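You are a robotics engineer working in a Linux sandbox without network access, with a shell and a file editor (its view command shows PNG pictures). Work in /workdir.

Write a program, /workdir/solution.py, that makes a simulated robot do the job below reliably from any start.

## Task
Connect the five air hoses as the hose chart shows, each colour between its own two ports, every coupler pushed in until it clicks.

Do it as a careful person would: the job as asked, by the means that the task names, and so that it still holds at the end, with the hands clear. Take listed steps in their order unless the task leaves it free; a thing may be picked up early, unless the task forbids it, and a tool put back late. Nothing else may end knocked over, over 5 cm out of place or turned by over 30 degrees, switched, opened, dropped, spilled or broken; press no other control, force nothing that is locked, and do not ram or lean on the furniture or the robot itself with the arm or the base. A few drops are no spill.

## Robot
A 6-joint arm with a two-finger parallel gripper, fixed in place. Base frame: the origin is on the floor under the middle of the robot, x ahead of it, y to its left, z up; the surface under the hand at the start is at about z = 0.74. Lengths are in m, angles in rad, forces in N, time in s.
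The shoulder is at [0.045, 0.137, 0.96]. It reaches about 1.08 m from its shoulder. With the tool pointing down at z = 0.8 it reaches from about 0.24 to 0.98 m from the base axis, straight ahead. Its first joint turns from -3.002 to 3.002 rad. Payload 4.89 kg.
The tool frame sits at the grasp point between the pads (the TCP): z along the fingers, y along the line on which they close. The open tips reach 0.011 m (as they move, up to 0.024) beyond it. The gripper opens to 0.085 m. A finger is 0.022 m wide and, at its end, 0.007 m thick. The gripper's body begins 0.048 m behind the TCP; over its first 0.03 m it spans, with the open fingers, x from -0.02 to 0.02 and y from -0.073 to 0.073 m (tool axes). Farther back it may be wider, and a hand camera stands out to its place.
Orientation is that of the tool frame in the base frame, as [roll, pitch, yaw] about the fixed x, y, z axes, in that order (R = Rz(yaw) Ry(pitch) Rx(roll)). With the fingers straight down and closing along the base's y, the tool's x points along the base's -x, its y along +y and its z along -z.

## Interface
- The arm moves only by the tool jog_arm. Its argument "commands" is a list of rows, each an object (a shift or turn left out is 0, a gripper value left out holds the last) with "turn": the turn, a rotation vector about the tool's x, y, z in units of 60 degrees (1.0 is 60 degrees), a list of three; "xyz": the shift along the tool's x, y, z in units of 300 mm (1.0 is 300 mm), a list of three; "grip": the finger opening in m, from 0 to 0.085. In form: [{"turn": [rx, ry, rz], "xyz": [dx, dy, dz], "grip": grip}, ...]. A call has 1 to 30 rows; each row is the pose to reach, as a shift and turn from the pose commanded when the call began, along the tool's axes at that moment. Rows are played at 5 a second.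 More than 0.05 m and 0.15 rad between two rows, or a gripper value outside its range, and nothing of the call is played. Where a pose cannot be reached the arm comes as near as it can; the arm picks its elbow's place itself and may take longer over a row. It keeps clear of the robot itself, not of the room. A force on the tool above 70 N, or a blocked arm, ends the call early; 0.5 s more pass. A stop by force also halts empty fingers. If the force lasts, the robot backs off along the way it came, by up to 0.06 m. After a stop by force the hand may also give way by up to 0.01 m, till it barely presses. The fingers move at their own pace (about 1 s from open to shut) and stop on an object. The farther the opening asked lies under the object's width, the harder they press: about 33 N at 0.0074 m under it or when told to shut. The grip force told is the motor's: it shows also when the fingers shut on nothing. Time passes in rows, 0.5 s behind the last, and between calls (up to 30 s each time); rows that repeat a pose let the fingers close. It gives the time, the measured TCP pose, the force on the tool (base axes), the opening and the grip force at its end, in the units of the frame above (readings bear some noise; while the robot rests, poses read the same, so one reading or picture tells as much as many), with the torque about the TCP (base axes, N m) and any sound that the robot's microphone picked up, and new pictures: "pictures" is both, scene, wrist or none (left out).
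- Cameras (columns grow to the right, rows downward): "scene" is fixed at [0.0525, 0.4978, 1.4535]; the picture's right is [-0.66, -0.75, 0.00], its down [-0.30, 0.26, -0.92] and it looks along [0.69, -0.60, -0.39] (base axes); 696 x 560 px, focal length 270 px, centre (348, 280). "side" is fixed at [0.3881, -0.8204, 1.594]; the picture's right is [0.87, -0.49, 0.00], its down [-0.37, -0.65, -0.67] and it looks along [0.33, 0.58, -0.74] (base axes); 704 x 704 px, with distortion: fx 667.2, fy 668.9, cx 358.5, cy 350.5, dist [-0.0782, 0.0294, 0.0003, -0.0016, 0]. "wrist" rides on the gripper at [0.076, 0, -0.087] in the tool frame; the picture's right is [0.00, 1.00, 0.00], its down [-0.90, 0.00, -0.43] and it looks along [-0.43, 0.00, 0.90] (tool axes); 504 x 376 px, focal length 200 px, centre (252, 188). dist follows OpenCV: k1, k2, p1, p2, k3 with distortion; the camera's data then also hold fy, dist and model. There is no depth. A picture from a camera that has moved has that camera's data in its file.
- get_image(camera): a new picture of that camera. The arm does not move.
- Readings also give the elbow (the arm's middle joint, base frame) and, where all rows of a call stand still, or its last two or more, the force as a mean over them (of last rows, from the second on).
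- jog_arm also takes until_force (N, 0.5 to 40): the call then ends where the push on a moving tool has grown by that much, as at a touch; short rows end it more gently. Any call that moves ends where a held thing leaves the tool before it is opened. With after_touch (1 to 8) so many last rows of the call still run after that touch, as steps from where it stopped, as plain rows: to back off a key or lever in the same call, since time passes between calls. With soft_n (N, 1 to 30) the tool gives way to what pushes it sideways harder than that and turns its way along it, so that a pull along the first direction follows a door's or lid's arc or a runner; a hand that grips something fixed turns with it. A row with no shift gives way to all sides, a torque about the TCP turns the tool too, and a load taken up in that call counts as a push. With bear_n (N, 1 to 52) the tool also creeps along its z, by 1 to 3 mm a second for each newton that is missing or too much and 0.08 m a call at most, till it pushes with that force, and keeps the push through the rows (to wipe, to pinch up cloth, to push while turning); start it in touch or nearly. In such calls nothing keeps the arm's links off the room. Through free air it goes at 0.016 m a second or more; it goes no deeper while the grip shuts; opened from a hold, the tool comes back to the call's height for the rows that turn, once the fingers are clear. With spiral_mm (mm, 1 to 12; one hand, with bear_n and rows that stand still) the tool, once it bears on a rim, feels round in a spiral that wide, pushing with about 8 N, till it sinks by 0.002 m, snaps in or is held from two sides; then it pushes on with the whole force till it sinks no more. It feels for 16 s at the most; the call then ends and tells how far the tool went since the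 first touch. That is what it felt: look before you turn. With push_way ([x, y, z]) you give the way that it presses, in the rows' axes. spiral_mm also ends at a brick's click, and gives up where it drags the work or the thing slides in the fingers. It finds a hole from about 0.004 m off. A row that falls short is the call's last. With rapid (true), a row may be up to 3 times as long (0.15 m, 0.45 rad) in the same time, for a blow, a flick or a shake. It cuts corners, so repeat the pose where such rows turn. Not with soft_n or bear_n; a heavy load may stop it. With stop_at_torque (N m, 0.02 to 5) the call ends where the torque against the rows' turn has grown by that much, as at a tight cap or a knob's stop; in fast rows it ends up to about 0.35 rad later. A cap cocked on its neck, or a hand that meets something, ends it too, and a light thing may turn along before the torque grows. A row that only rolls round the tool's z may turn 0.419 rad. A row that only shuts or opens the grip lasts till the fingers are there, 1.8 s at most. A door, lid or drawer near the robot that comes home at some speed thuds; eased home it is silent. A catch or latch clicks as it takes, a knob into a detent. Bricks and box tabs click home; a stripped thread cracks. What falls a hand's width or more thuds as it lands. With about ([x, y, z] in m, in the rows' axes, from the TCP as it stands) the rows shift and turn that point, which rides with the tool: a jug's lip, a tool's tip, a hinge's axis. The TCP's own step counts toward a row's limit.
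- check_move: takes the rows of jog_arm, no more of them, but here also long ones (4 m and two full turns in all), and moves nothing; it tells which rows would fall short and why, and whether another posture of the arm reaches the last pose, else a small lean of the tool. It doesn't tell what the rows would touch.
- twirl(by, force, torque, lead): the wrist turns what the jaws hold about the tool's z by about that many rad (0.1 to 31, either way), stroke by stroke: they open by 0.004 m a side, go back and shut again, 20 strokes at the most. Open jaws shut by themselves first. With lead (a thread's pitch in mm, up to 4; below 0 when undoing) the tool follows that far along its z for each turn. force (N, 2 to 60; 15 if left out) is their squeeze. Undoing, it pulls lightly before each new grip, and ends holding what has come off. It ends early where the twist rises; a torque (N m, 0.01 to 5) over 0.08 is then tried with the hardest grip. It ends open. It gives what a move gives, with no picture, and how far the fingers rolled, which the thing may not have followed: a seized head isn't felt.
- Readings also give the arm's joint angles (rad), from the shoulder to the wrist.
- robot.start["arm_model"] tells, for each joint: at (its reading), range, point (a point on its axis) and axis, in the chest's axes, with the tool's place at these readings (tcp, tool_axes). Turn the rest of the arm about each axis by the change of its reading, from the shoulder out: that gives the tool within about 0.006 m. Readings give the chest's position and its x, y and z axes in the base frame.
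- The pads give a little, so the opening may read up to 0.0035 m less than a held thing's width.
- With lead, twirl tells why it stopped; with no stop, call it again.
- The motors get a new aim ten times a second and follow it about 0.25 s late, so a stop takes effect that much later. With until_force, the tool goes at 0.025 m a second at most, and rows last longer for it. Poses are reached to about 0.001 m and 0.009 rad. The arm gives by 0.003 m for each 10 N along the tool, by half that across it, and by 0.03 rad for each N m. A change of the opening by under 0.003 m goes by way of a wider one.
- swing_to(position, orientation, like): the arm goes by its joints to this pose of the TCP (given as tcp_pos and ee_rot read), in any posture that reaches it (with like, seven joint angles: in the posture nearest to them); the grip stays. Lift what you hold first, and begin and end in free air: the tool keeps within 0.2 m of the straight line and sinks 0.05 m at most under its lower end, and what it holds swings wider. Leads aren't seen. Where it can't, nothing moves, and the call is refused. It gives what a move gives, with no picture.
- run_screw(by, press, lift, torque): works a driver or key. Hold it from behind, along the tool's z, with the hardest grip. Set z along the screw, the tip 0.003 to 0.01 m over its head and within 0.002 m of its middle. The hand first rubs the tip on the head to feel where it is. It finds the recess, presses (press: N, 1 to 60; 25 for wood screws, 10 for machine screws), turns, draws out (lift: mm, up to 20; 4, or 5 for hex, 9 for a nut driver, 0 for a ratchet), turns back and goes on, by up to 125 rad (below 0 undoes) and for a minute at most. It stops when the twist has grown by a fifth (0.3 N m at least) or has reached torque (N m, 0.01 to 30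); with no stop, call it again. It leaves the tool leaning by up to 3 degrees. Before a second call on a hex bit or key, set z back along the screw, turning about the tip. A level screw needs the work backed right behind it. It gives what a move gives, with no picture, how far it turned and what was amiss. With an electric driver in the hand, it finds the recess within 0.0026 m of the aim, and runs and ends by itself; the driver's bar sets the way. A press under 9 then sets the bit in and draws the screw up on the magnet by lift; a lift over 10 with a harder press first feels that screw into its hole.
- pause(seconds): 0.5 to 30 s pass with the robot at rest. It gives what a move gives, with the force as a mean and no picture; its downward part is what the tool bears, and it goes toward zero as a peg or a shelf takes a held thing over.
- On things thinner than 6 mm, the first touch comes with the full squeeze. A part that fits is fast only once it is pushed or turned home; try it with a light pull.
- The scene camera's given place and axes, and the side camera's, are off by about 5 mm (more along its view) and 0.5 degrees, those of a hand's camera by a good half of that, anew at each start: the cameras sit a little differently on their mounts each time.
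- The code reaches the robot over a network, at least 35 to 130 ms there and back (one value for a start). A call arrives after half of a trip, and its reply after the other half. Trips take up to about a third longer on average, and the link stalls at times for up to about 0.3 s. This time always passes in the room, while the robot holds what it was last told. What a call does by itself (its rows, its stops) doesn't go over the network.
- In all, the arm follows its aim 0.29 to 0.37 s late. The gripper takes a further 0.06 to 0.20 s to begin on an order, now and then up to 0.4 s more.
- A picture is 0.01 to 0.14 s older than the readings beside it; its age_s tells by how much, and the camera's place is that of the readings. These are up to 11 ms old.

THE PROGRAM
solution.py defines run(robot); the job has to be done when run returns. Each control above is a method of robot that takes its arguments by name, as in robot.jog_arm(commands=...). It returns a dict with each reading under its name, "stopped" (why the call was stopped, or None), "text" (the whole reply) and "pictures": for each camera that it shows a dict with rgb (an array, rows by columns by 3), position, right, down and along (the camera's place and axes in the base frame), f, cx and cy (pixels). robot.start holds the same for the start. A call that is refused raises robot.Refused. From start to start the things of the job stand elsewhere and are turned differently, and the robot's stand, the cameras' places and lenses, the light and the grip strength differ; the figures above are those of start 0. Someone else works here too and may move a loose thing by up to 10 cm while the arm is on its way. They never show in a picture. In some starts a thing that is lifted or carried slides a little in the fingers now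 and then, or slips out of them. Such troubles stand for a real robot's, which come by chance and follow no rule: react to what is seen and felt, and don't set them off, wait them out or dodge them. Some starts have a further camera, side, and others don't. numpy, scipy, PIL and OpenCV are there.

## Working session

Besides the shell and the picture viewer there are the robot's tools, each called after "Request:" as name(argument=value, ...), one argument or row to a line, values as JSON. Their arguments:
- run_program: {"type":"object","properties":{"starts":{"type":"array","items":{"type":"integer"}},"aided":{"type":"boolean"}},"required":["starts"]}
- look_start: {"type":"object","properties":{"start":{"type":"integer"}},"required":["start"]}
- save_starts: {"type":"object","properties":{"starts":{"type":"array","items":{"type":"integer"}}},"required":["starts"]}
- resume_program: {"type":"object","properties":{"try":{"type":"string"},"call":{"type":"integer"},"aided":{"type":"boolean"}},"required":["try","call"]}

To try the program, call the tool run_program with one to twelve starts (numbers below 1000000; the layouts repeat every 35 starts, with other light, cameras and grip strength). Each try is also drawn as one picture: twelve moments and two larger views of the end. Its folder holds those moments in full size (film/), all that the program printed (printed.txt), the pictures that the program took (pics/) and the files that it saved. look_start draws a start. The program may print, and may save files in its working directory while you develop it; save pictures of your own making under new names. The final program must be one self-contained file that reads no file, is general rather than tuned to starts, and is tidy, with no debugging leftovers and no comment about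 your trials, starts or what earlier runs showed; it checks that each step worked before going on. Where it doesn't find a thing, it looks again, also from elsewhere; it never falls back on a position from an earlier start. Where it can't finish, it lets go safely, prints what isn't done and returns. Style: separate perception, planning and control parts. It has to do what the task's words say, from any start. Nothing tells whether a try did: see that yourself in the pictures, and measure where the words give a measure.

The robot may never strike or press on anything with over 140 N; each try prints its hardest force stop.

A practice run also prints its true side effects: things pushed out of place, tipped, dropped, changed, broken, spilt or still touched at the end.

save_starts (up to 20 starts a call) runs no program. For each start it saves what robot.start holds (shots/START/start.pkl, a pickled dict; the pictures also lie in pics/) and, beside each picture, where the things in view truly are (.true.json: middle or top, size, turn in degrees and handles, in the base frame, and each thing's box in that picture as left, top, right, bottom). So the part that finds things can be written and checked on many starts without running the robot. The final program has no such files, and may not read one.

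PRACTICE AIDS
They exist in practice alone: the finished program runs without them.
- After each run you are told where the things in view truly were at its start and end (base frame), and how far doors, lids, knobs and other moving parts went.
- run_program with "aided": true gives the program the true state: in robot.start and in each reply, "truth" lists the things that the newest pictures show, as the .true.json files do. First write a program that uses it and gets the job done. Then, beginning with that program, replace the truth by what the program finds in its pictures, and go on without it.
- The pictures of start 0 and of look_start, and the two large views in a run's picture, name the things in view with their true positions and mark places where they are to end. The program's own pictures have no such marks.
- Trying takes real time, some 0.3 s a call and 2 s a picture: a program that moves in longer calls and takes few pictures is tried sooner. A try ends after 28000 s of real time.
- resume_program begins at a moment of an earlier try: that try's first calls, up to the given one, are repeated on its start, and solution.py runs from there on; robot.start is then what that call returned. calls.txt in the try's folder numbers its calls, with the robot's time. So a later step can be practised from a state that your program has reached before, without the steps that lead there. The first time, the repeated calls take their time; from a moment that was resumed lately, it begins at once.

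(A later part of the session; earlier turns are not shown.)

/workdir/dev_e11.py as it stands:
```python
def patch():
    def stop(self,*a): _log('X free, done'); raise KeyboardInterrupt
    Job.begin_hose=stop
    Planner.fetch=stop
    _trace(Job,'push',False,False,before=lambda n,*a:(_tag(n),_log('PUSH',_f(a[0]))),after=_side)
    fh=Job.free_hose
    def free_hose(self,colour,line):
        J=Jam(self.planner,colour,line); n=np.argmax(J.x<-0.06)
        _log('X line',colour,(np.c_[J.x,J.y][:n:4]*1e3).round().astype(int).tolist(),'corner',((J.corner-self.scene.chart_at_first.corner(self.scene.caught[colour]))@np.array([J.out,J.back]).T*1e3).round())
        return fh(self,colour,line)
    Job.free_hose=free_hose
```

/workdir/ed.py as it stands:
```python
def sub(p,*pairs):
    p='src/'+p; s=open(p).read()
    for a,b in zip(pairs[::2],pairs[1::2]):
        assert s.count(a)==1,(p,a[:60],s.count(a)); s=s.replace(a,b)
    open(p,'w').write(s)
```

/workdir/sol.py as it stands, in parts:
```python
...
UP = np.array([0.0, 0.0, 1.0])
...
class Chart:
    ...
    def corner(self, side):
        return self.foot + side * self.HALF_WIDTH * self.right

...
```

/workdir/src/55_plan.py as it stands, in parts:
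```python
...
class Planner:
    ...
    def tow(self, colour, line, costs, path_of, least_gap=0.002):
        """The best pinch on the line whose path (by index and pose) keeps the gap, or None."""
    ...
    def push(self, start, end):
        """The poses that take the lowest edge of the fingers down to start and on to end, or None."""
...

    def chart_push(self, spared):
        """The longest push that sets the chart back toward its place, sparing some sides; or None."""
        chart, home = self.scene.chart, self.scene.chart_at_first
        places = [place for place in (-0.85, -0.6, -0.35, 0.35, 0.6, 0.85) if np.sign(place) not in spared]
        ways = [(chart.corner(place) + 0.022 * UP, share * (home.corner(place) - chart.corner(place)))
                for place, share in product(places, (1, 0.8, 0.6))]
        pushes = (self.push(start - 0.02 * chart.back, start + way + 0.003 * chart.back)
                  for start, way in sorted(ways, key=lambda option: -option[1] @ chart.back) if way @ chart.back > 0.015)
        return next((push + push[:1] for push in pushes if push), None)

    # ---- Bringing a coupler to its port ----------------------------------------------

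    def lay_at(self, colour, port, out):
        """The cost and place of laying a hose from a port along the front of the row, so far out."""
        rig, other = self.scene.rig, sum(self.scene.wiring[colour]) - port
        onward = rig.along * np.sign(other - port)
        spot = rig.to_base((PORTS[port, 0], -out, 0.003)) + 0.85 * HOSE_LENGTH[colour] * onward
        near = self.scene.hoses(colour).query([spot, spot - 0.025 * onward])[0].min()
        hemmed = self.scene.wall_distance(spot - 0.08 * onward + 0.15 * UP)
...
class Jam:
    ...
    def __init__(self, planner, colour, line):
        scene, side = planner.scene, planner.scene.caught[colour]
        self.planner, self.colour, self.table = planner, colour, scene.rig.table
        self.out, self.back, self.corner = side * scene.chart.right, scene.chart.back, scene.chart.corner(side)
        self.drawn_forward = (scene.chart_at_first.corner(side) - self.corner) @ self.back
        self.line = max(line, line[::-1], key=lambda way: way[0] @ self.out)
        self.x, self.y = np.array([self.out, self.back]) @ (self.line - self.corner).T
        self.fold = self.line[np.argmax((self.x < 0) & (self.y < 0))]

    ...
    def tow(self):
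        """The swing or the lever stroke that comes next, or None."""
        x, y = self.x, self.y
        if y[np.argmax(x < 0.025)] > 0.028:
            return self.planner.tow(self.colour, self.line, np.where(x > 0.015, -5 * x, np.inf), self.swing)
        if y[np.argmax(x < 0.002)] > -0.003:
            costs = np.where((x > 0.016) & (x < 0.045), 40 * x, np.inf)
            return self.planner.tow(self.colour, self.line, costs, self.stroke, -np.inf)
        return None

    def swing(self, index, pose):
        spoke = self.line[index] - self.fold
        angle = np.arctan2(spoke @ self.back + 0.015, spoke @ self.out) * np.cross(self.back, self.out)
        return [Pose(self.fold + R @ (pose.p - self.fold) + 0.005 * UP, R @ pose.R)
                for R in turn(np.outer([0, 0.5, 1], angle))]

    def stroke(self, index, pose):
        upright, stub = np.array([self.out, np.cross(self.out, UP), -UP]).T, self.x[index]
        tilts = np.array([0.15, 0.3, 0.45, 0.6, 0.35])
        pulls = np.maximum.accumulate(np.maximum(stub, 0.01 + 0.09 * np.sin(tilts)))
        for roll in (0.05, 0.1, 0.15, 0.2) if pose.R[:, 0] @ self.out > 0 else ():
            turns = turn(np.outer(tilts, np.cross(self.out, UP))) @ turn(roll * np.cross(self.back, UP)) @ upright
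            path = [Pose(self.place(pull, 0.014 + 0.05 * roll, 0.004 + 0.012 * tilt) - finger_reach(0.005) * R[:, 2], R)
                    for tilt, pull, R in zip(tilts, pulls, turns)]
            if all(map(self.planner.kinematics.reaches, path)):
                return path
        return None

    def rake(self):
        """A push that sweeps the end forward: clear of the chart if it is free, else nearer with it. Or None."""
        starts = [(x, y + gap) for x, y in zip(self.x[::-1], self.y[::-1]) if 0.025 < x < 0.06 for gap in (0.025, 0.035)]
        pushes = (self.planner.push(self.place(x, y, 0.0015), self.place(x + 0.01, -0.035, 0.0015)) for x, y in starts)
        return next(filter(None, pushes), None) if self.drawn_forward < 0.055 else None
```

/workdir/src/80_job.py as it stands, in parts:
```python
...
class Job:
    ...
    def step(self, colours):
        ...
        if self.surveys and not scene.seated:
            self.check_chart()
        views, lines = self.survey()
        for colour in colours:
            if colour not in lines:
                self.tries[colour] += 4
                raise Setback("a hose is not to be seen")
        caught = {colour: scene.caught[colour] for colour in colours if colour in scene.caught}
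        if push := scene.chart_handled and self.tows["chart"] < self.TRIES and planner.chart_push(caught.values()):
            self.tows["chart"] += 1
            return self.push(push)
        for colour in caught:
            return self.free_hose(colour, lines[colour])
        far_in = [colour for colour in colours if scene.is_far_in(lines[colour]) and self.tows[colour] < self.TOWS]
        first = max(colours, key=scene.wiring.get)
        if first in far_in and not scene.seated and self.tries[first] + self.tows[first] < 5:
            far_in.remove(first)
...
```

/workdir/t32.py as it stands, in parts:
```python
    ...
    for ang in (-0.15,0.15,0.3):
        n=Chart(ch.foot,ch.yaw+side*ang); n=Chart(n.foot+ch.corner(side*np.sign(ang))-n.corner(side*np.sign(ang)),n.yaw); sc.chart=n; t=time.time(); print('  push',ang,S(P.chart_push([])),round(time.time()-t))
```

View /workdir/v/a.png

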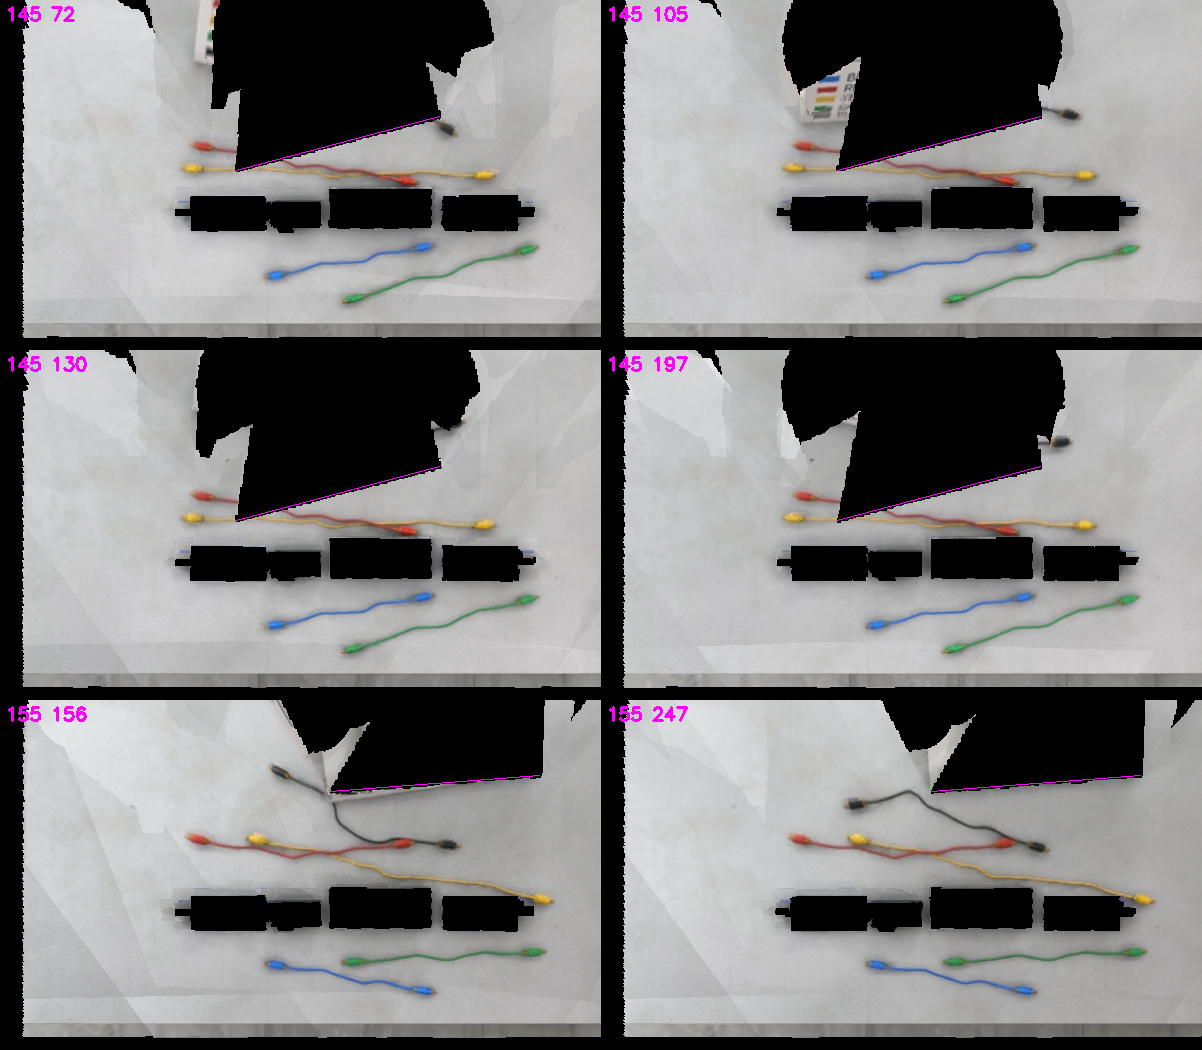

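```bash
cd /workdir && python3 - <<'E'
from ed import sub
s=open('src/55_plan.py').read()
a=s.index('    def chart_push(self'); b=s.index('    # ---- Bringing a coupler')
s=s[:a]+'''    def chart_push(self, caught_sides):
        """The longest push that sets the chart back toward its place, or None.

        While a hose is still caught in it, it is only kept from swinging up to the row.
        """
        chart, home, ways = self.scene.chart, self.scene.chart_at_first, []
        shares, least = ((0.4,), 0.065) if caught_sides else ((1, 0.8, 0.6), 0.015)
        for side, place, share in product({-1, 1} - caught_sides, (0.85, 0.6, 0.35), shares):
            drift = (chart.corner(-side) - home.corner(-side)) @ home.right * home.right
            start = chart.corner(side * place)
            ways.append((start + 0.022 * UP, share * (home.corner(side * place) + drift - start)))
        pushes = (self.push(start - 0.02 * chart.back, start + way + 0.007 * chart.back)
                  for start, way in sorted(ways, key=lambda option: -option[1] @ chart.back) if way @ chart.back > least)
        return next((push + push[:1] for push in pushes if push), None)

'''+s[b:]
open('src/55_plan.py','w').write(s)
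sub('55_plan.py','''        self.drawn_forward = (scene.chart_at_first.corner(side) - self.corner) @ self.back
''','''        self.astray = self.corner - scene.chart_at_first.corner(side)
''','''if self.drawn_forward < 0.055 else None''','''if self.astray @ self.back > -0.055 else None''',
'''            return self.planner.tow(self.colour, self.line, np.where(x > 0.015, -5 * x, np.inf), self.swing)
''','''            costs = np.where((x > 0.015) & (self.astray @ self.out < 0.03), -5 * x, np.inf)
            return self.planner.tow(self.colour, self.line, costs, self.swing)
''','''        angle = np.arctan2(spoke @ self.back + 0.015, spoke @ self.out) * np.cross(self.back, self.out)
''','''        beyond = 0.5 if self.planner.scene.tried[self.colour] else 0.1
        angle = (np.arctan2(spoke @ self.back, spoke @ self.out) + beyond) * np.cross(self.back, self.out)
''','0.014 + 0.05 * roll','0.015 + 0.03 * roll','0.01 + 0.09 * np.sin(tilts)','0.01 + 0.095 * np.sin(tilts)',
'''            if all(map(self.planner.kinematics.reaches, path)):
                return path
        return None

    def rake''','''            if min(map(self.planner.kinematics.slack, path)) > -0.005:
                return path
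        return None

    def rake''')
sub('80_job.py','planner.chart_push(caught.values())','planner.chart_push(set(caught.values()))')
E
sed -i 's/chart_push(\[\])/chart_push(set())/' t32.py; ./build.sh dev_log.py dev_e11.py dev_run.py; python3 t32.py | cut -c1-170 | tail -7
```

```text
15 (-0.43, 0.0075, [87, 61, 6], array([ 0.,  0., -1.]), 3, [103, -14, 34], array([ 0.,  0., -1.])) ([[25, 61, 4], [35, -35, 4]], array([-0.2 ,  0.43, -0.88]), array([-0.9
   lever 0.28 (1.29, 0.0025, [32, 14, 0], array([ 0.,  0., -1.]), 5, [55, 16, 29], array([ 0.34,  0.1 , -0.93]))
   lever 0.1 (0.99, 0.0025, [24, 2, 0], array([ 0.,  0., -1.]), 5, [55, 16, 29], array([ 0.34,  0.1 , -0.93]))
   lever -0.3 None
  push -0.15 ([[-39, -78, 28], [-30, 7, 28]], array([-0.26,  0.4 , -0.88]), array([ 0.2 , -0.87, -0.46])) 0
  push 0.15 ([[-329, -70, 33], [-337, 7, 33]], array([-0.57,  0.54, -0.62]), array([ 0.02, -0.74, -0.67])) 0
  push 0.3 ([[-315, -118, 32], [-338, 7, 32]], array([-0.58,  0.52, -0.62]), array([-0.8 , -0.52,  0.31])) 0
```

Request:
run_program(
  starts=[145,155,180,190,185],
  aided=true,
)

```text
start 145: the program ran to its end; ended at 576 s after 344 calls; force stops 0; side effects: none; picture: runs/028_start145/film.png
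truly, at the start (base frame, m): blue hose middle [0.626, -0.177, 0.744]; blue coupler middle [0.597, -0.026, 0.747], turned -169.0 degrees; blue coupler middle [0.654, -0.328, 0.747], turned -169.0 degrees; red hose middle [0.821, -0.088, 0.745]; red coupler middle [0.854, 0.117, 0.747], turned 165.0 degrees; red coupler middle [0.785, -0.294, 0.748], turned -101.0 degrees; yellow hose middle [0.803, -0.155, 0.743]; yellow coupler middle [0.809, 0.138, 0.747], turned 175.0 degrees; yellow coupler middle [0.795, -0.449, 0.747], turned 174.0 degrees; green hose middle [0.6, -0.357, 0.744]; green coupler middle [0.549, -0.181, 0.747], turned -164.0 degrees; green coupler middle [0.65, -0.534, 0.747], turned -164.0 degrees; black hose middle [0.932, -0.187, 0.746]; black coupler middle [0.885, 0.005, 0.747], turned 178.0 degrees; black coupler middle [0.992, -0.374, 0.748], turned -76.0 degrees
truly, at the end (base frame, m): blue hose middle [0.626, -0.177, 0.744]; blue coupler middle [0.597, -0.026, 0.747], turned -169.0 degrees; blue coupler middle [0.654, -0.328, 0.747], turned -169.0 degrees; red hose middle [0.803, -0.089, 0.745]; red coupler middle [0.8, 0.119, 0.747], turned 177.0 degrees; red coupler middle [0.784, -0.297, 0.748], turned -98.0 degrees; yellow hose middle [0.797, -0.155, 0.743]; yellow coupler middle [0.783, 0.137, 0.747], turned -175.0 degrees; yellow coupler middle [0.795, -0.449, 0.747], turned 175.0 degrees; green hose middle [0.6, -0.357, 0.744]; green coupler middle [0.549, -0.181, 0.747], turned -164.0 degrees; green coupler middle [0.65, -0.534, 0.747], turned -164.0 degrees; black hose middle [0.887, -0.25, 0.747]; black coupler middle [0.816, -0.073, 0.747], turned 13.0 degrees; hose chart middle [1.055, -0.154, 0.873], turned -105.0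 degrees
ABORT

start 155: the program ran to its end; ended at 611 s after 379 calls; force stops 0; side effects: none; picture: runs/028_start155/film.png
truly, at the start (base frame, m): blue hose middle [0.593, -0.229, 0.744]; blue coupler middle [0.618, -0.078, 0.747], turned 171.0 degrees; blue coupler middle [0.566, -0.381, 0.747], turned 171.0 degrees; red hose middle [0.849, -0.133, 0.745]; red coupler middle [0.867, 0.073, 0.747], turned 160.0 degrees; red coupler middle [0.868, -0.339, 0.747], turned -159.0 degrees; yellow hose middle [0.808, -0.328, 0.743]; yellow coupler middle [0.895, -0.049, 0.747], turned 152.0 degrees; yellow coupler middle [0.747, -0.614, 0.747], turned 164.0 degrees; green hose middle [0.635, -0.415, 0.744]; green coupler middle [0.624, -0.232, 0.747], turned -177.0 degrees; green coupler middle [0.643, -0.598, 0.747], turned -177.0 degrees; black hose middle [0.899, -0.281, 0.746]; black coupler middle [0.945, -0.089, 0.747], turned -12.0 degrees; black coupler middle [0.846, -0.472, 0.747], turned 165.0 degrees
truly, at the end (base frame, m): blue hose middle [0.593, -0.229, 0.744]; blue coupler middle [0.618, -0.078, 0.747], turned 171.0 degrees; blue coupler middle [0.566, -0.381, 0.747], turned 171.0 degrees; red hose middle [0.837, -0.116, 0.745]; red coupler middle [0.861, 0.09, 0.747], turned 159.0 degrees; red coupler middle [0.848, -0.323, 0.747], turned -89.0 degrees; yellow hose middle [0.803, -0.331, 0.743]; yellow coupler middle [0.853, -0.043, 0.747], turned 169.0 degrees; yellow coupler middle [0.748, -0.619, 0.747], turned -177.0 degrees; green hose middle [0.635, -0.415, 0.744]; green coupler middle [0.624, -0.232, 0.747], turned -177.0 degrees; green coupler middle [0.643, -0.598, 0.747], turned -177.0 degrees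; black hose middle [0.907, -0.084, 0.744]; black coupler middle [0.925, 0.107, 0.747], turned -162.0 degrees; black coupler middle [0.888, -0.278, 0.747], turned -4.0 degrees; hose chart middle [1.071, -0.37, 0.873], turned -84.0 degrees
ABORT

start 180: the program ran to its end; ended at 509 s after 312 calls; force stops 0; side effects: none; picture: runs/028_start180/film.png
truly, at the start (base frame, m): blue hose middle [0.626, -0.177, 0.744]; blue coupler middle [0.597, -0.027, 0.747], turned -169.0 degrees; blue coupler middle [0.654, -0.328, 0.747], turned -169.0 degrees; red hose middle [0.821, -0.089, 0.745]; red coupler middle [0.854, 0.117, 0.747], turned 165.0 degrees; red coupler middle [0.785, -0.294, 0.748], turned -101.0 degrees; yellow hose middle [0.803, -0.155, 0.743]; yellow coupler middle [0.81, 0.138, 0.747], turned 175.0 degrees; yellow coupler middle [0.795, -0.449, 0.747], turned 174.0 degrees; green hose middle [0.6, -0.357, 0.744]; green coupler middle [0.549, -0.181, 0.747], turned -164.0 degrees; green coupler middle [0.649, -0.534, 0.747], turned -164.0 degrees; black hose middle [0.932, -0.187, 0.746]; black coupler middle [0.885, 0.005, 0.747], turned 178.0 degrees; black coupler middle [0.992, -0.374, 0.748], turned -76.0 degrees
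truly, at the end (base frame, m): blue hose middle [0.626, -0.177, 0.744]; blue coupler middle [0.597, -0.027, 0.747], turned -169.0 degrees; blue coupler middle [0.654, -0.328, 0.747], turned -169.0 degrees; red hose middle [0.8, -0.104, 0.744]; red coupler middle [0.777, 0.102, 0.747], turned -175.0 degrees; red coupler middle [0.785, -0.31, 0.748], turned -105.0 degrees; yellow hose middle [0.791, -0.156, 0.743]; yellow coupler middle [0.763, 0.136, 0.747], turned 179.0 degrees; yellow coupler middle [0.795, -0.449, 0.747], turned 176.0 degrees; green hose middle [0.6, -0.357, 0.744]; green coupler middle [0.549, -0.181, 0.747], turned -164.0 degrees; green coupler middle [0.649, -0.534, 0.747], turned -164.0 degrees; black hose middle [0.85, -0.307, 0.745]; black coupler middle [0.818, -0.113, 0.747], turned -169.0 degrees; black coupler middle [0.874, -0.501, 0.748], turned 4.0 degrees
ABORT

start 190: the program ran to its end; ended at 349 s after 214 calls; force stops 0; side effects: none; picture: runs/028_start190/film.png
truly, at the start (base frame, m): blue hose middle [0.593, -0.229, 0.744]; blue coupler middle [0.618, -0.078, 0.747], turned 171.0 degrees; blue coupler middle [0.566, -0.381, 0.747], turned 171.0 degrees; red hose middle [0.849, -0.133, 0.745]; red coupler middle [0.867, 0.073, 0.747], turned 160.0 degrees; red coupler middle [0.868, -0.339, 0.747], turned -159.0 degrees; yellow hose middle [0.808, -0.328, 0.743]; yellow coupler middle [0.895, -0.05, 0.747], turned 152.0 degrees; yellow coupler middle [0.747, -0.614, 0.747], turned 164.0 degrees; green hose middle [0.635, -0.415, 0.744]; green coupler middle [0.624, -0.232, 0.747], turned -177.0 degrees; green coupler middle [0.643, -0.598, 0.747], turned -177.0 degrees; black hose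 middle [0.899, -0.281, 0.746]; black coupler middle [0.945, -0.089, 0.747], turned -12.0 degrees; black coupler middle [0.846, -0.472, 0.747], turned 165.0 degrees
truly, at the end (base frame, m): blue hose middle [0.593, -0.229, 0.744]; blue coupler middle [0.618, -0.078, 0.747], turned 171.0 degrees; blue coupler middle [0.566, -0.381, 0.747], turned 171.0 degrees; red hose middle [0.844, -0.132, 0.745]; red coupler middle [0.867, 0.075, 0.747], turned 164.0 degrees; red coupler middle [0.824, -0.339, 0.747], turned -167.0 degrees; yellow hose middle [0.805, -0.328, 0.743]; yellow coupler middle [0.866, -0.041, 0.747], turned 166.0 degrees; yellow coupler middle [0.747, -0.615, 0.747], turned -108.0 degrees; green hose middle [0.635, -0.415, 0.744]; green coupler middle [0.624, -0.232, 0.747], turned -177.0 degrees; green coupler middle [0.643, -0.598, 0.747], turned -177.0 degrees; black hose middle [0.893, -0.205, 0.745]; black coupler middle [0.932, -0.018, 0.747], turned -2.0 degrees; black coupler middle [0.814, -0.386, 0.747], turned 154.0 degrees; hose chart middle [1.077, -0.384, 0.873], turned -88.0 degrees
ABORT

start 185: the program ran to its end; ended at 283 s after 181 calls; force stops 0; side effects: none; picture: runs/028_start185/film.png
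truly, at the start (base frame, m): blue hose middle [0.679, -0.136, 0.744]; blue coupler middle [0.633, 0.01, 0.747], turned -162.0 degrees; blue coupler middle [0.72, -0.284, 0.747], turned -166.0 degrees; red hose middle [0.943, -0.129, 0.747]; red coupler middle [0.89, 0.072, 0.747], turned -168.0 degrees; red coupler middle [1.038, -0.311, 0.748], turned 37.0 degrees; yellow hose middle [0.928, -0.207, 0.743]; yellow coupler middle [0.987, 0.079, 0.747], turned 166.0 degrees; yellow coupler middle [0.887, -0.497, 0.747], turned 174.0 degrees; green hose middle [0.722, -0.361, 0.744]; green coupler middle [0.737, -0.179, 0.747], turned 178.0 degrees; green coupler middle [0.729, -0.543, 0.747], turned -167.0 degrees; black hose middle [0.849, -0.247, 0.744]; black coupler middle [0.873, -0.051, 0.747], turned 163.0 degrees; black coupler middle [0.851, -0.445, 0.747], turned -178.0 degrees
truly, at the end (base frame, m): blue hose middle [0.679, -0.136, 0.744]; blue coupler middle [0.633, 0.01, 0.747], turned -162.0 degrees; blue coupler middle [0.72, -0.284, 0.747], turned -166.0 degrees; red hose middle [0.925, -0.13, 0.749]; red coupler middle [0.903, 0.067, 0.747], turned -13.0 degrees; yellow hose middle [0.894, -0.201, 0.743]; yellow coupler middle [0.975, 0.077, 0.747], turned 165.0 degrees; yellow coupler middle [0.882, -0.484, 0.747], turned -166.0 degrees; green hose middle [0.722, -0.361, 0.744]; green coupler middle [0.737, -0.179, 0.747], turned 178.0 degrees; green coupler middle [0.729, -0.543, 0.747], turned -167.0 degrees; black hose middle [0.847, -0.247, 0.744]; black coupler middle [0.863, -0.049, 0.747], turned 170.0 degrees; black coupler middle [0.851, -0.445, 0.747], turned -178.0 degrees
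ABORT
```

```bash
cd /workdir && for s in 145 180 155 190 185; do echo == $s; grep -E " X |TOW|PUSH| chart |SETBACK|FOLLOW" runs/028_start$s/log.txt | sed 's/np.float64//g; s/\[\[.*\(\(\[[-0-9, ]*\], \)\{5\}\[[-0-9, ]*\]\)\]/\1/; s/PUSH.*/PUSH/; s/P(.*//' | cut -c1-130 | head -22; done
```

```text
== 145
39 55 chart [0. 0. 0.] 0 {'black': (1.0)}
39 55 X line black [18, 57], [0, 48], [-15, 36], [-27, 20], [-40, 5], [-54, -9] corner [0. 0.]
39 55 TOW [T(black 0.93 r0.0075 [494.2 267.4   7.5] z-0.84 to 
72 112 chart [-4.6 -3.8  0. ] 0 {'black': (1.0)}
72 112 X line black [45, 28], [26, 30], [6, 27], [-11, 21], [-28, 9], [-44, -3] corner [ 4. -4.]
72 112 TOW [T(black 0.12 r0.0075 [496.2 191.6   7.5] z-0.99 to 
104 166 chart [-22.1 -17.7   0. ] -2 {'black': (1.0)}
104 166 X line black [29, 54], [11, 45], [-4, 32], [-18, 18], [-33, 5], [-47, -9] corner [ 19. -25.]
104 166 TOW [T(black 0.19 r0.0075 [495.6 234.4   7.5] z-0.87 to 
137 224 chart [-40.6 -28.4   0. ] -5 {'black': (1.0)}
137 224 X line black [32, -3], [14, 6], [-4, 8], [-23, 1], [-41, -7], [-55, -21] corner [ 33. -48.]
137 224 TOW [T(black 1.11 r0.0025 [419.5 135.7   2.5] z-1.00 to 
168 278 chart [-82.5 -20.1   0. ] 7 {'black': (1.0)}
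168 278 X line black [34, 24], [14, 22], [-3, 12], [-20, 1], [-36, -10], [-52, -23] corner [ 44. -55.]
168 278 TOW [T(black 1.34 r0.0025 [445.6 158.    2.5] z-1.00 to 
177 296 FOLLOW {'until_force': 12} wrist_force: [0.0, -1.3, 0.5] | opening: 0.004 | stopped in row 10: the force on the tool chang
202 334 chart [-144.3  -12.8    0. ] 23 {'black': (1.0)}
202 334 PUSH
227 381 chart [-98.1 -27.4   0. ] 12 {'black': (1.0)}
227 381 X line black [-2, 43], [0, 23], [-4, 4], [-15, -10], [-32, -22], [-49, -32] corner [ 57. -55.]
227 381 SETBACK a hose is caught under the chart
249 416 chart [-98.  -27.7   0. ] 12 {'black': (1.0)}
== 180
39 54 chart [0. 0. 0.] 0 {'black': (1.0)}
39 54 X line black [19, 66], [0, 59], [-15, 46], [-27, 30], [-40, 15], [-52, -1] corner [0. 0.]
39 54 TOW [T(black 0.45 r0.0075 [494.5 266.7   7.5] z-0.87 to 
72 109 chart [ -9.4 -12.2   0. ] 0 {'black': (1.0)}
72 109 X line black [42, 32], [22, 35], [3, 31], [-14, 20], [-31, 9], [-48, -1] corner [14. -6.]
72 109 TOW [T(black -0.18 r0.0075 [497.2 178.3   7.5] z-1.00 to 
105 159 chart [-23.7 -21.2   0. ] -2 {'black': (1.0)}
105 159 X line black [32, 3], [15, 14], [-3, 17], [-22, 9], [-40, 1], [-58, -7] corner [ 24. -24.]
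105 159 TOW [T(black 1.27 r0.0025 [425.4 153.2   2.5] z-1.00 to 
137 208 chart [-86.7  -5.9   0. ] 16 {'black': (1.0)}
137 208 X line black [29, 27], [10, 21], [-8, 12], [-25, 2], [-43, -6], [-59, -18] corner [ 41. -32.]
137 208 TOW [T(black 1.85 r0.0025 [458.  189.1   2.5] z-1.00 to 
170 262 chart [-101.3  -11.9    0. ] 21 {'black': (1.0)}
170 262 X line black [42, 19], [22, 19], [3, 17], [-13, 5], [-30, -6], [-46, -18] corner [ 52. -33.]
170 262 TOW [T(black 2.26 r0.0025 [453.7 183.    2.5] z-1.00 to 
203 315 chart [-139.2  -19.6    0. ] 32 {'black': (1.0)}
203 315 PUSH
228 363 chart [-87.3 -26.2   0. ] 20 {'black': (1.0)}
228 363 X line black [36, 22], [17, 18], [1, 7], [-12, -9], [-27, -22], [-43, -33] corner [ 66. -22.]
228 363 TOW [T(black 1.89 r0.0025 [481.  197.5   2.5] z-0.97 to 
261 418 chart [-86.9 -26.6   0. ] 21 {'black': (1.0)}
261 418 X line black [33, 14], [14, 10], [-1, -3], [-18, -14], [-35, -23], [-52, -34] corner [ 67. -21.]
== 155
39 55 chart [0. 0. 0.] 0 {'black': (-1.0)}
39 55 X line black [37, 40], [18, 34], [2, 25], [-12, 12], [-27, -1], [-44, -12] corner [0. 0.]
39 55 TOW [T(black -0.46 r0.0075 [161.9 217.6   7.5] z-1.00 to 
72 110 chart [-3.2  6.   0. ] 0 {'black': (-1.0)}
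72 110 X line black [35, 13], [16, 17], [-4, 18], [-20, 6], [-36, -6], [-53, -16] corner [7. 0.]
72 110 TOW [T(black 1.16 r0.0025 [233.2 186.6   2.5] z-0.97 to 
81 128 FOLLOW {'until_force': 12} wrist_force: [0.5, -0.4, -0.7] | opening: 0.004 | stopped in row 11: the force on the tool chang
106 166 chart [-97.1 -13.4   0. ] -28 {'black': (-1.0)}
106 166 PUSH
131 206 chart [-58.1  -8.3   0. ] -18 {'black': (-1.0)}
131 206 X line black [7, 25], [0, 7], [-7, -12], [-19, -28], [-36, -37], [-55, -44] corner [30.  4.]
131 206 TOW [T(black 0.00 r0.0075 [153.9 273.1   7.5] z-0.97 to 
164 262 chart [-63.    1.7   0. ] -18 {'black': (-1.0)}
164 262 X line black [30, 11], [10, 10], [-6, 0], [-16, -17], [-32, -30], [-50, -37] corner [38. -4.]
164 262 TOW [T(black 1.21 r0.0025 [200.7 190.1   2.5] z-1.00 to 
197 313 chart [-77.6   2.    0. ] -24 {'black': (-1.0)}
197 313 X line black [38, 11], [19, 14], [5, 4], [-11, -7], [-30, -11], [-49, -17] corner [48. -0.]
197 313 TOW [T(black 1.53 r0.0025 [185.9 204.2   2.5] z-1.00 to 
206 330 FOLLOW {'until_force': 12} wrist_force: [0.0, -0.5, 0.2] | opening: 0.0036 | stopped in row 10: the force on the tool chan
231 364 chart [-83.  -1.   0.] -23 {'black': (-1.0)}
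231 364 X line black [34, 27], [20, 12], [4, 1], [-15, -5], [-34, -11], [-53, -17] corner [42. -8.]
231 364 TOW [T(black 2.73 r0.0025 [187.5 214.7   2.5] z-1.00 to 
== 190
39 53 chart [0. 0. 0.] 0 {'black': (-1.0)}
39 53 X line black [38, 41], [19, 35], [0, 29], [-14, 15], [-28, 0], [-44, -12] corner [0. 0.]
39 53 TOW [T(black -0.47 r0.0075 [161.7 219.3   7.5] z-1.00 to 
71 107 chart [-3.3  4.3  0. ] 0 {'black': (-1.0)}
71 107 X line black [34, 14], [15, 18], [-4, 19], [-20, 9], [-35, -4], [-53, -14] corner [ 5. -2.]
71 107 TOW [T(black 1.29 r0.0025 [235.9 187.5   2.5] z-0.88 to 
80 126 FOLLOW {'until_force': 12} wrist_force: [-0.8, -0.6, 0.3] | opening: 0.0045 | stopped in row 12: the force on the tool chan
105 160 chart [-97.3 -19.2   0. ] -28 {'black': (-1.0)}
105 160 PUSH
130 201 chart [-56.  -12.1   0. ] -18 {'black': (-1.0)}
130 201 X line black [31, 22], [11, 19], [-3, 7], [-15, -9], [-28, -24], [-47, -31] corner [25.  5.]
130 201 TOW [T(black 1.35 r0.0025 [214.5 210.9   2.5] z-0.97 to 
163 255 chart [-119.   -11.7    0. ] -39 {'black': (-1.0)}
163 255 PUSH
188 297 chart [-63.7 -14.1   0. ] -29 {}
188 297 PUSH
213 346 chart [22.2 -8.4  0. ] -14 {}
213 346 X free, done
== 185
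39 54 chart [0. 0. 0.] 0 {'red': (1.0)}
39 54 X line red [23, 34], [9, 21], [-6, 7], [-20, -6], [-37, -16], [-54, -26] corner [0. 0.]
39 54 PUSH
64 99 chart [-20.5  -8.6   0. ] -5 {'red': (1.0)}
64 99 X line red [15, 17], [-1, 8], [-11, -9], [-24, -23], [-42, -33], [-59, -42] corner [  4. -37.]
64 99 PUSH
89 140 chart [-43.5 -14.7   0. ] -10 {'red': (1.0)}
89 140 X line red [14, 13], [0, 3], [-8, -15], [-18, -31], [-35, -41], [-51, -53] corner [ 10. -79.]
89 140 SETBACK a hose is caught under the chart
111 174 chart [-45. -14.   0.] -11 {'red': (1.0)}
111 174 X line red [13, 14], [1, -1], [-10, -18], [-23, -32], [-40, -42], [-57, -53] corner [ 10. -82.]
111 174 SETBACK a hose is caught under the chart
133 205 chart [-43.2 -13.9   0. ] -10 {'red': (1.0)}
133 205 X line red [13, 12], [0, -1], [-9, -19], [-21, -34], [-39, -43], [-55, -55] corner [ 10. -78.]
133 205 SETBACK a hose is caught under the chart
155 238 chart [-43.7 -14.    0. ] -11 {'red': (1.0)}
155 238 PUSH
180 280 chart [ -2.8 -10.3   0. ] -1 {'red': (1.0)}
180 280 X free, done
```

```bash
cd /workdir && ls && wc -l src/*.py && cat build.sh && cat src/10_head.py src/15_hand.py
```

```text
boxes.py
build.sh
clouds.pkl
cr.py
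ct.py
d1.py
d2.py
d3.py
dev_e1.py
dev_e10.py
dev_e11.py
dev_e2.py
dev_e3.py
dev_e4.py
dev_e5.py
dev_e6.py
dev_e7.py
dev_e8.py
dev_e9.py
dev_log.py
dev_run.py
dev_survey.py
dev_x1.py
dev_x2.py
dl.py
ed.py
ev.py
exp_lib.py
inks
lay.pkl
lay.py
lines.pkl
lines2.pkl
mo.py
mont.py
paths.pkl
pics
runs
sh.py
shots
show.py
sl.py
sol.py
solution.py
src
src_old
start0
surv.pkl
t.py
t10.py
t11.py
t12.py
t13.py
t14.py
t15.py
t16.py
t17.py
t18.py
t19.py
t2.py
t20.py
t21.py
t22.py
t23.py
t24.py
t25.py
t26.py
t27.py
t28.py
t29.py
t3.py
t30.py
t31.py
t32.py
t33.py
t4.py
t5.py
t6.py
t7.py
t8.py
t9.py
t_chart.py
t_find.py
t_rig.py
tr.py
v
xl.sh
  139 src/10_head.py
   26 src/15_hand.py
  183 src/20_view.py
   87 src/25_chart.py
   84 src/28_trace.py
  235 src/30_hose.py
   84 src/50_kin.py
   71 src/53_scene.py
  486 src/55_plan.py
   92 src/70_arm.py
  428 src/80_job.py
 1915 total
#!/bin/bash
# build.sh [dev tail]: solution.py = src parts (+ dev tail)
cat src/*.py > sol.py
cat sol.py $@ > solution.py
"""Connect five air hoses to the ports that the hose chart names.

A coupler is gripped at a slant, so that the hand can stand it upright and push it into its
port from the side of the row. Everything is located with the wrist camera.
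"""
from collections import Counter, namedtuple
from functools import cached_property, lru_cache
from itertools import product
from operator import attrgetter

import cv2
import numpy as np
from scipy import ndimage
from scipy.optimize import least_squares, minimize
from scipy.sparse import csgraph
from scipy.spatial import cKDTree
from scipy.spatial.transform import Rotation

# ======================================================================================
# The parts (lengths in m)
# ======================================================================================

COLOURS = ("blue", "red", "yellow", "green", "black")
PORT_NAMES = ("KICKER A", "KICKER B", "AIR R", "VALVE P", "VALVE 1", "VALVE 2", "VALVE 3",
              "VALVE 4", "LIFT A", "LIFT B")
HOSE_LENGTH = {"blue": 0.26, "red": 0.37, "yellow": 0.54, "green": 0.32, "black": 0.35}
HOSE_RADIUS = 0.0025
NOMINAL_TABLE = 0.74

# The rig's own frame: u along the row from port KICKER A, v across it to the chart, w up.
PORT_HEIGHT = 0.0564
PORTS = np.array([(u, -0.0009 * (u == 0.220), PORT_HEIGHT) for u in
                  (0.0, 0.110, 0.220, 0.288, 0.324, 0.360, 0.396, 0.432, 0.505, 0.615)])
TABLE_TOP = np.array([(-0.36, 1.01), (-0.255, 0.51), (-0.01, 0.0)])
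ROW = np.array([(-0.014, 0.629), (-0.028, 0.015), (0.0, 0.048)])
KNOB_TOP = np.array([0.171, -0.001, 0.072])
RIG_BOXES = 1e-3 * np.array([
    (-14, 124, -28, 15, 0, 48), (-18, 128, -39, 27, 0, 4), (-48, -14, -14, 2, 17, 35),
    (25, 85, -37, -28, 0, 20), (491, 629, -28, 15, 0, 48), (487, 633, -39, 27, 0, 4),
    (629, 663, -14, 2, 17, 35), (530, 590, -37, -28, 0, 20), (145, 238, -30, 15, 0, 48),
    (155, 187, -17, 15, 48, 73), (154, 188, -42, -30, 8, 42), (271, 449, -32, 15, 0, 48),
    (273, 447, 15, 42, 0, 44), (261, 459, -34, 42, 0, 15),
] + [(u - 7, u + 7, -7, 7, 48, 56) for u in 1e3 * PORTS[:, 0]]).reshape(-1, 3, 2)

# A coupler, measured back from the tip of its nipple.
NIPPLE_END, BODY_FLAT_END, BODY_END, NUT_END = 0.011, 0.0355, 0.039, 0.0445
NIPPLE_RADIUS, BODY_RADIUS, NUT_RADIUS = 0.0033, 0.0075, 0.0043
GRIP_AT = 0.025
SEATED_DEPTH = 0.011

UP = np.array([0.0, 0.0, 1.0])
FINGERS_DOWN = np.diag([-1.0, 1.0, -1.0])

Pose = namedtuple("Pose", "p R")
Coupler = namedtuple("Coupler", "colour tip axis score")


def unit(v):
    return v / (np.linalg.norm(v, axis=-1, keepdims=True) + 1e-12)


def turn(vector):
    return Rotation.from_rotvec(vector).as_matrix()


def turn_vector(matrix):
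    return Rotation.from_matrix(matrix).as_rotvec()


def across(axis, hint=UP):
    """The unit vector at right angles to the axis that is nearest to the hint."""
    side = hint - axis * (axis @ hint)
    return unit(side if np.linalg.norm(side) > 1e-3 else np.cross(axis, [0.0, 1.0, 0.1]))


def behind_tip(coupler, distance):
    return coupler.tip - np.multiply.outer(distance, coupler.axis)


def apart(one, other):
    return np.linalg.norm(behind_tip(one, GRIP_AT) - behind_tip(other, GRIP_AT))


def in_tool(pose, coupler):
    return coupler._replace(tip=pose.R.T @ (coupler.tip - pose.p), axis=pose.R.T @ coupler.axis)


def in_base(pose, held):
    return held._replace(tip=pose.p + pose.R @ held.tip, axis=pose.R @ held.axis)


def moved(pose, way):
    return Pose(pose.p + way, pose.R)


def box_distance(points, boxes):
    """Signed distance from points to the nearest of some axis-aligned boxes."""
    nearest = np.full(points.shape[:-1], np.inf)
    for box in boxes:
        gap = np.maximum(box[:, 0] - points, points - box[:, 1])
        outside = np.linalg.norm(np.maximum(gap, 0), axis=-1)
        nearest = np.minimum(nearest, outside + np.minimum(gap.max(axis=-1), 0))
    return nearest


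class Rig:
    """Where the row of cylinders and valves stands."""

    def __init__(self, origin, yaw):
        self.origin, self.yaw = np.array(origin, float), yaw
        self.axes = turn(UP * yaw)
        self.along, self.back = self.axes[:, 0], self.axes[:, 1]
        self.table = self.origin[2]
        self.ports = self.to_base(PORTS)

    def to_base(self, points):
        return self.origin + np.asarray(points) @ self.axes.T

    def to_rig(self, points):
        return (points - self.origin) @ self.axes

    def distance(self, points):
        local = self.to_rig(points)
        distance = box_distance(local, [np.c_[RIG_BOXES[..., 0].min(axis=0), RIG_BOXES[..., 1].max(axis=0)]])
        near = distance < 0.06
        distance[near] = box_distance(local[near], RIG_BOXES)
        return distance

    def first_hit(self, eye, rays, boxes=RIG_BOXES):
        """How many of its lengths each ray runs before it meets the rig."""
        start, rays = self.to_rig(eye), (rays @ self.axes + 1e-9).astype(np.float32)
        nearest = np.full(rays.shape[:-1], np.inf, np.float32)
        for box in boxes:
            a, b = (box[:, 0] - start).astype(np.float32) / rays, (box[:, 1] - start).astype(np.float32) / rays
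            enter, leave = np.minimum(a, b).max(axis=-1), np.maximum(a, b).min(axis=-1)
            nearest = np.where((enter < leave) & (enter > 0), np.minimum(nearest, enter), nearest)
        return nearest


def finger_lean(opening):
    return np.arcsin((opening / 2 - 0.0057) / 0.0575)


def finger_reach(opening):
    return 0.0575 * np.cos(finger_lean(opening)) - 0.0333


@lru_cache(None)
def hand_balls(opening):
    """The gripper and its camera as balls (x, y, z, radius) in the tool frame."""
    half, tip, fold = opening / 2, finger_reach(opening), 0.7 - finger_lean(opening)
    knuckle, heel = (half + 0.0075, tip - 0.0445), (half + 0.0275, tip - 0.049)
    elbow = (0.0326 + 0.0317 * np.cos(fold - 0.117), -0.0835 + 0.0317 * np.sin(fold - 0.117))
    finger = [(x, y, tip - z, 0) for x in (-0.011, -0.004, 0.004, 0.011) for y in (half, half + 0.0077)
              for z in (0, 0.005, 0.011, 0.018, 0.027, 0.037)]
    for start, end, width in (((half + 0.007, tip - 0.024), heel, 0.005), (heel, elbow, 0.0075),
                              (knuckle, (0.0132, -0.0775), 0.0135), (elbow, (0.0306, -0.0835), 0.006)):
        finger += [(x, y, z, 0.006) for y, z in np.linspace(start, end, 6) for x in (-width, width)]
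    body = [(x, y, -0.078, 0.02) for x in (-0.012, 0.012) for y in (-0.018, 0, 0.018)]
    body += [(0, 0, -z, 0.04) for z in (0.11, 0.14, 0.17, 0.2)]
    body += [(0.081, 0, -0.098, 0.018), (0.062, 0, -0.108, 0.008), (0.047, 0, -0.117, 0.008),
             (-0.043, 0, -0.09, 0.02), (-0.043, 0, -0.112, 0.02)]
    return np.concatenate([finger, np.array(finger) * [1, -1, 1, 1], body])
```

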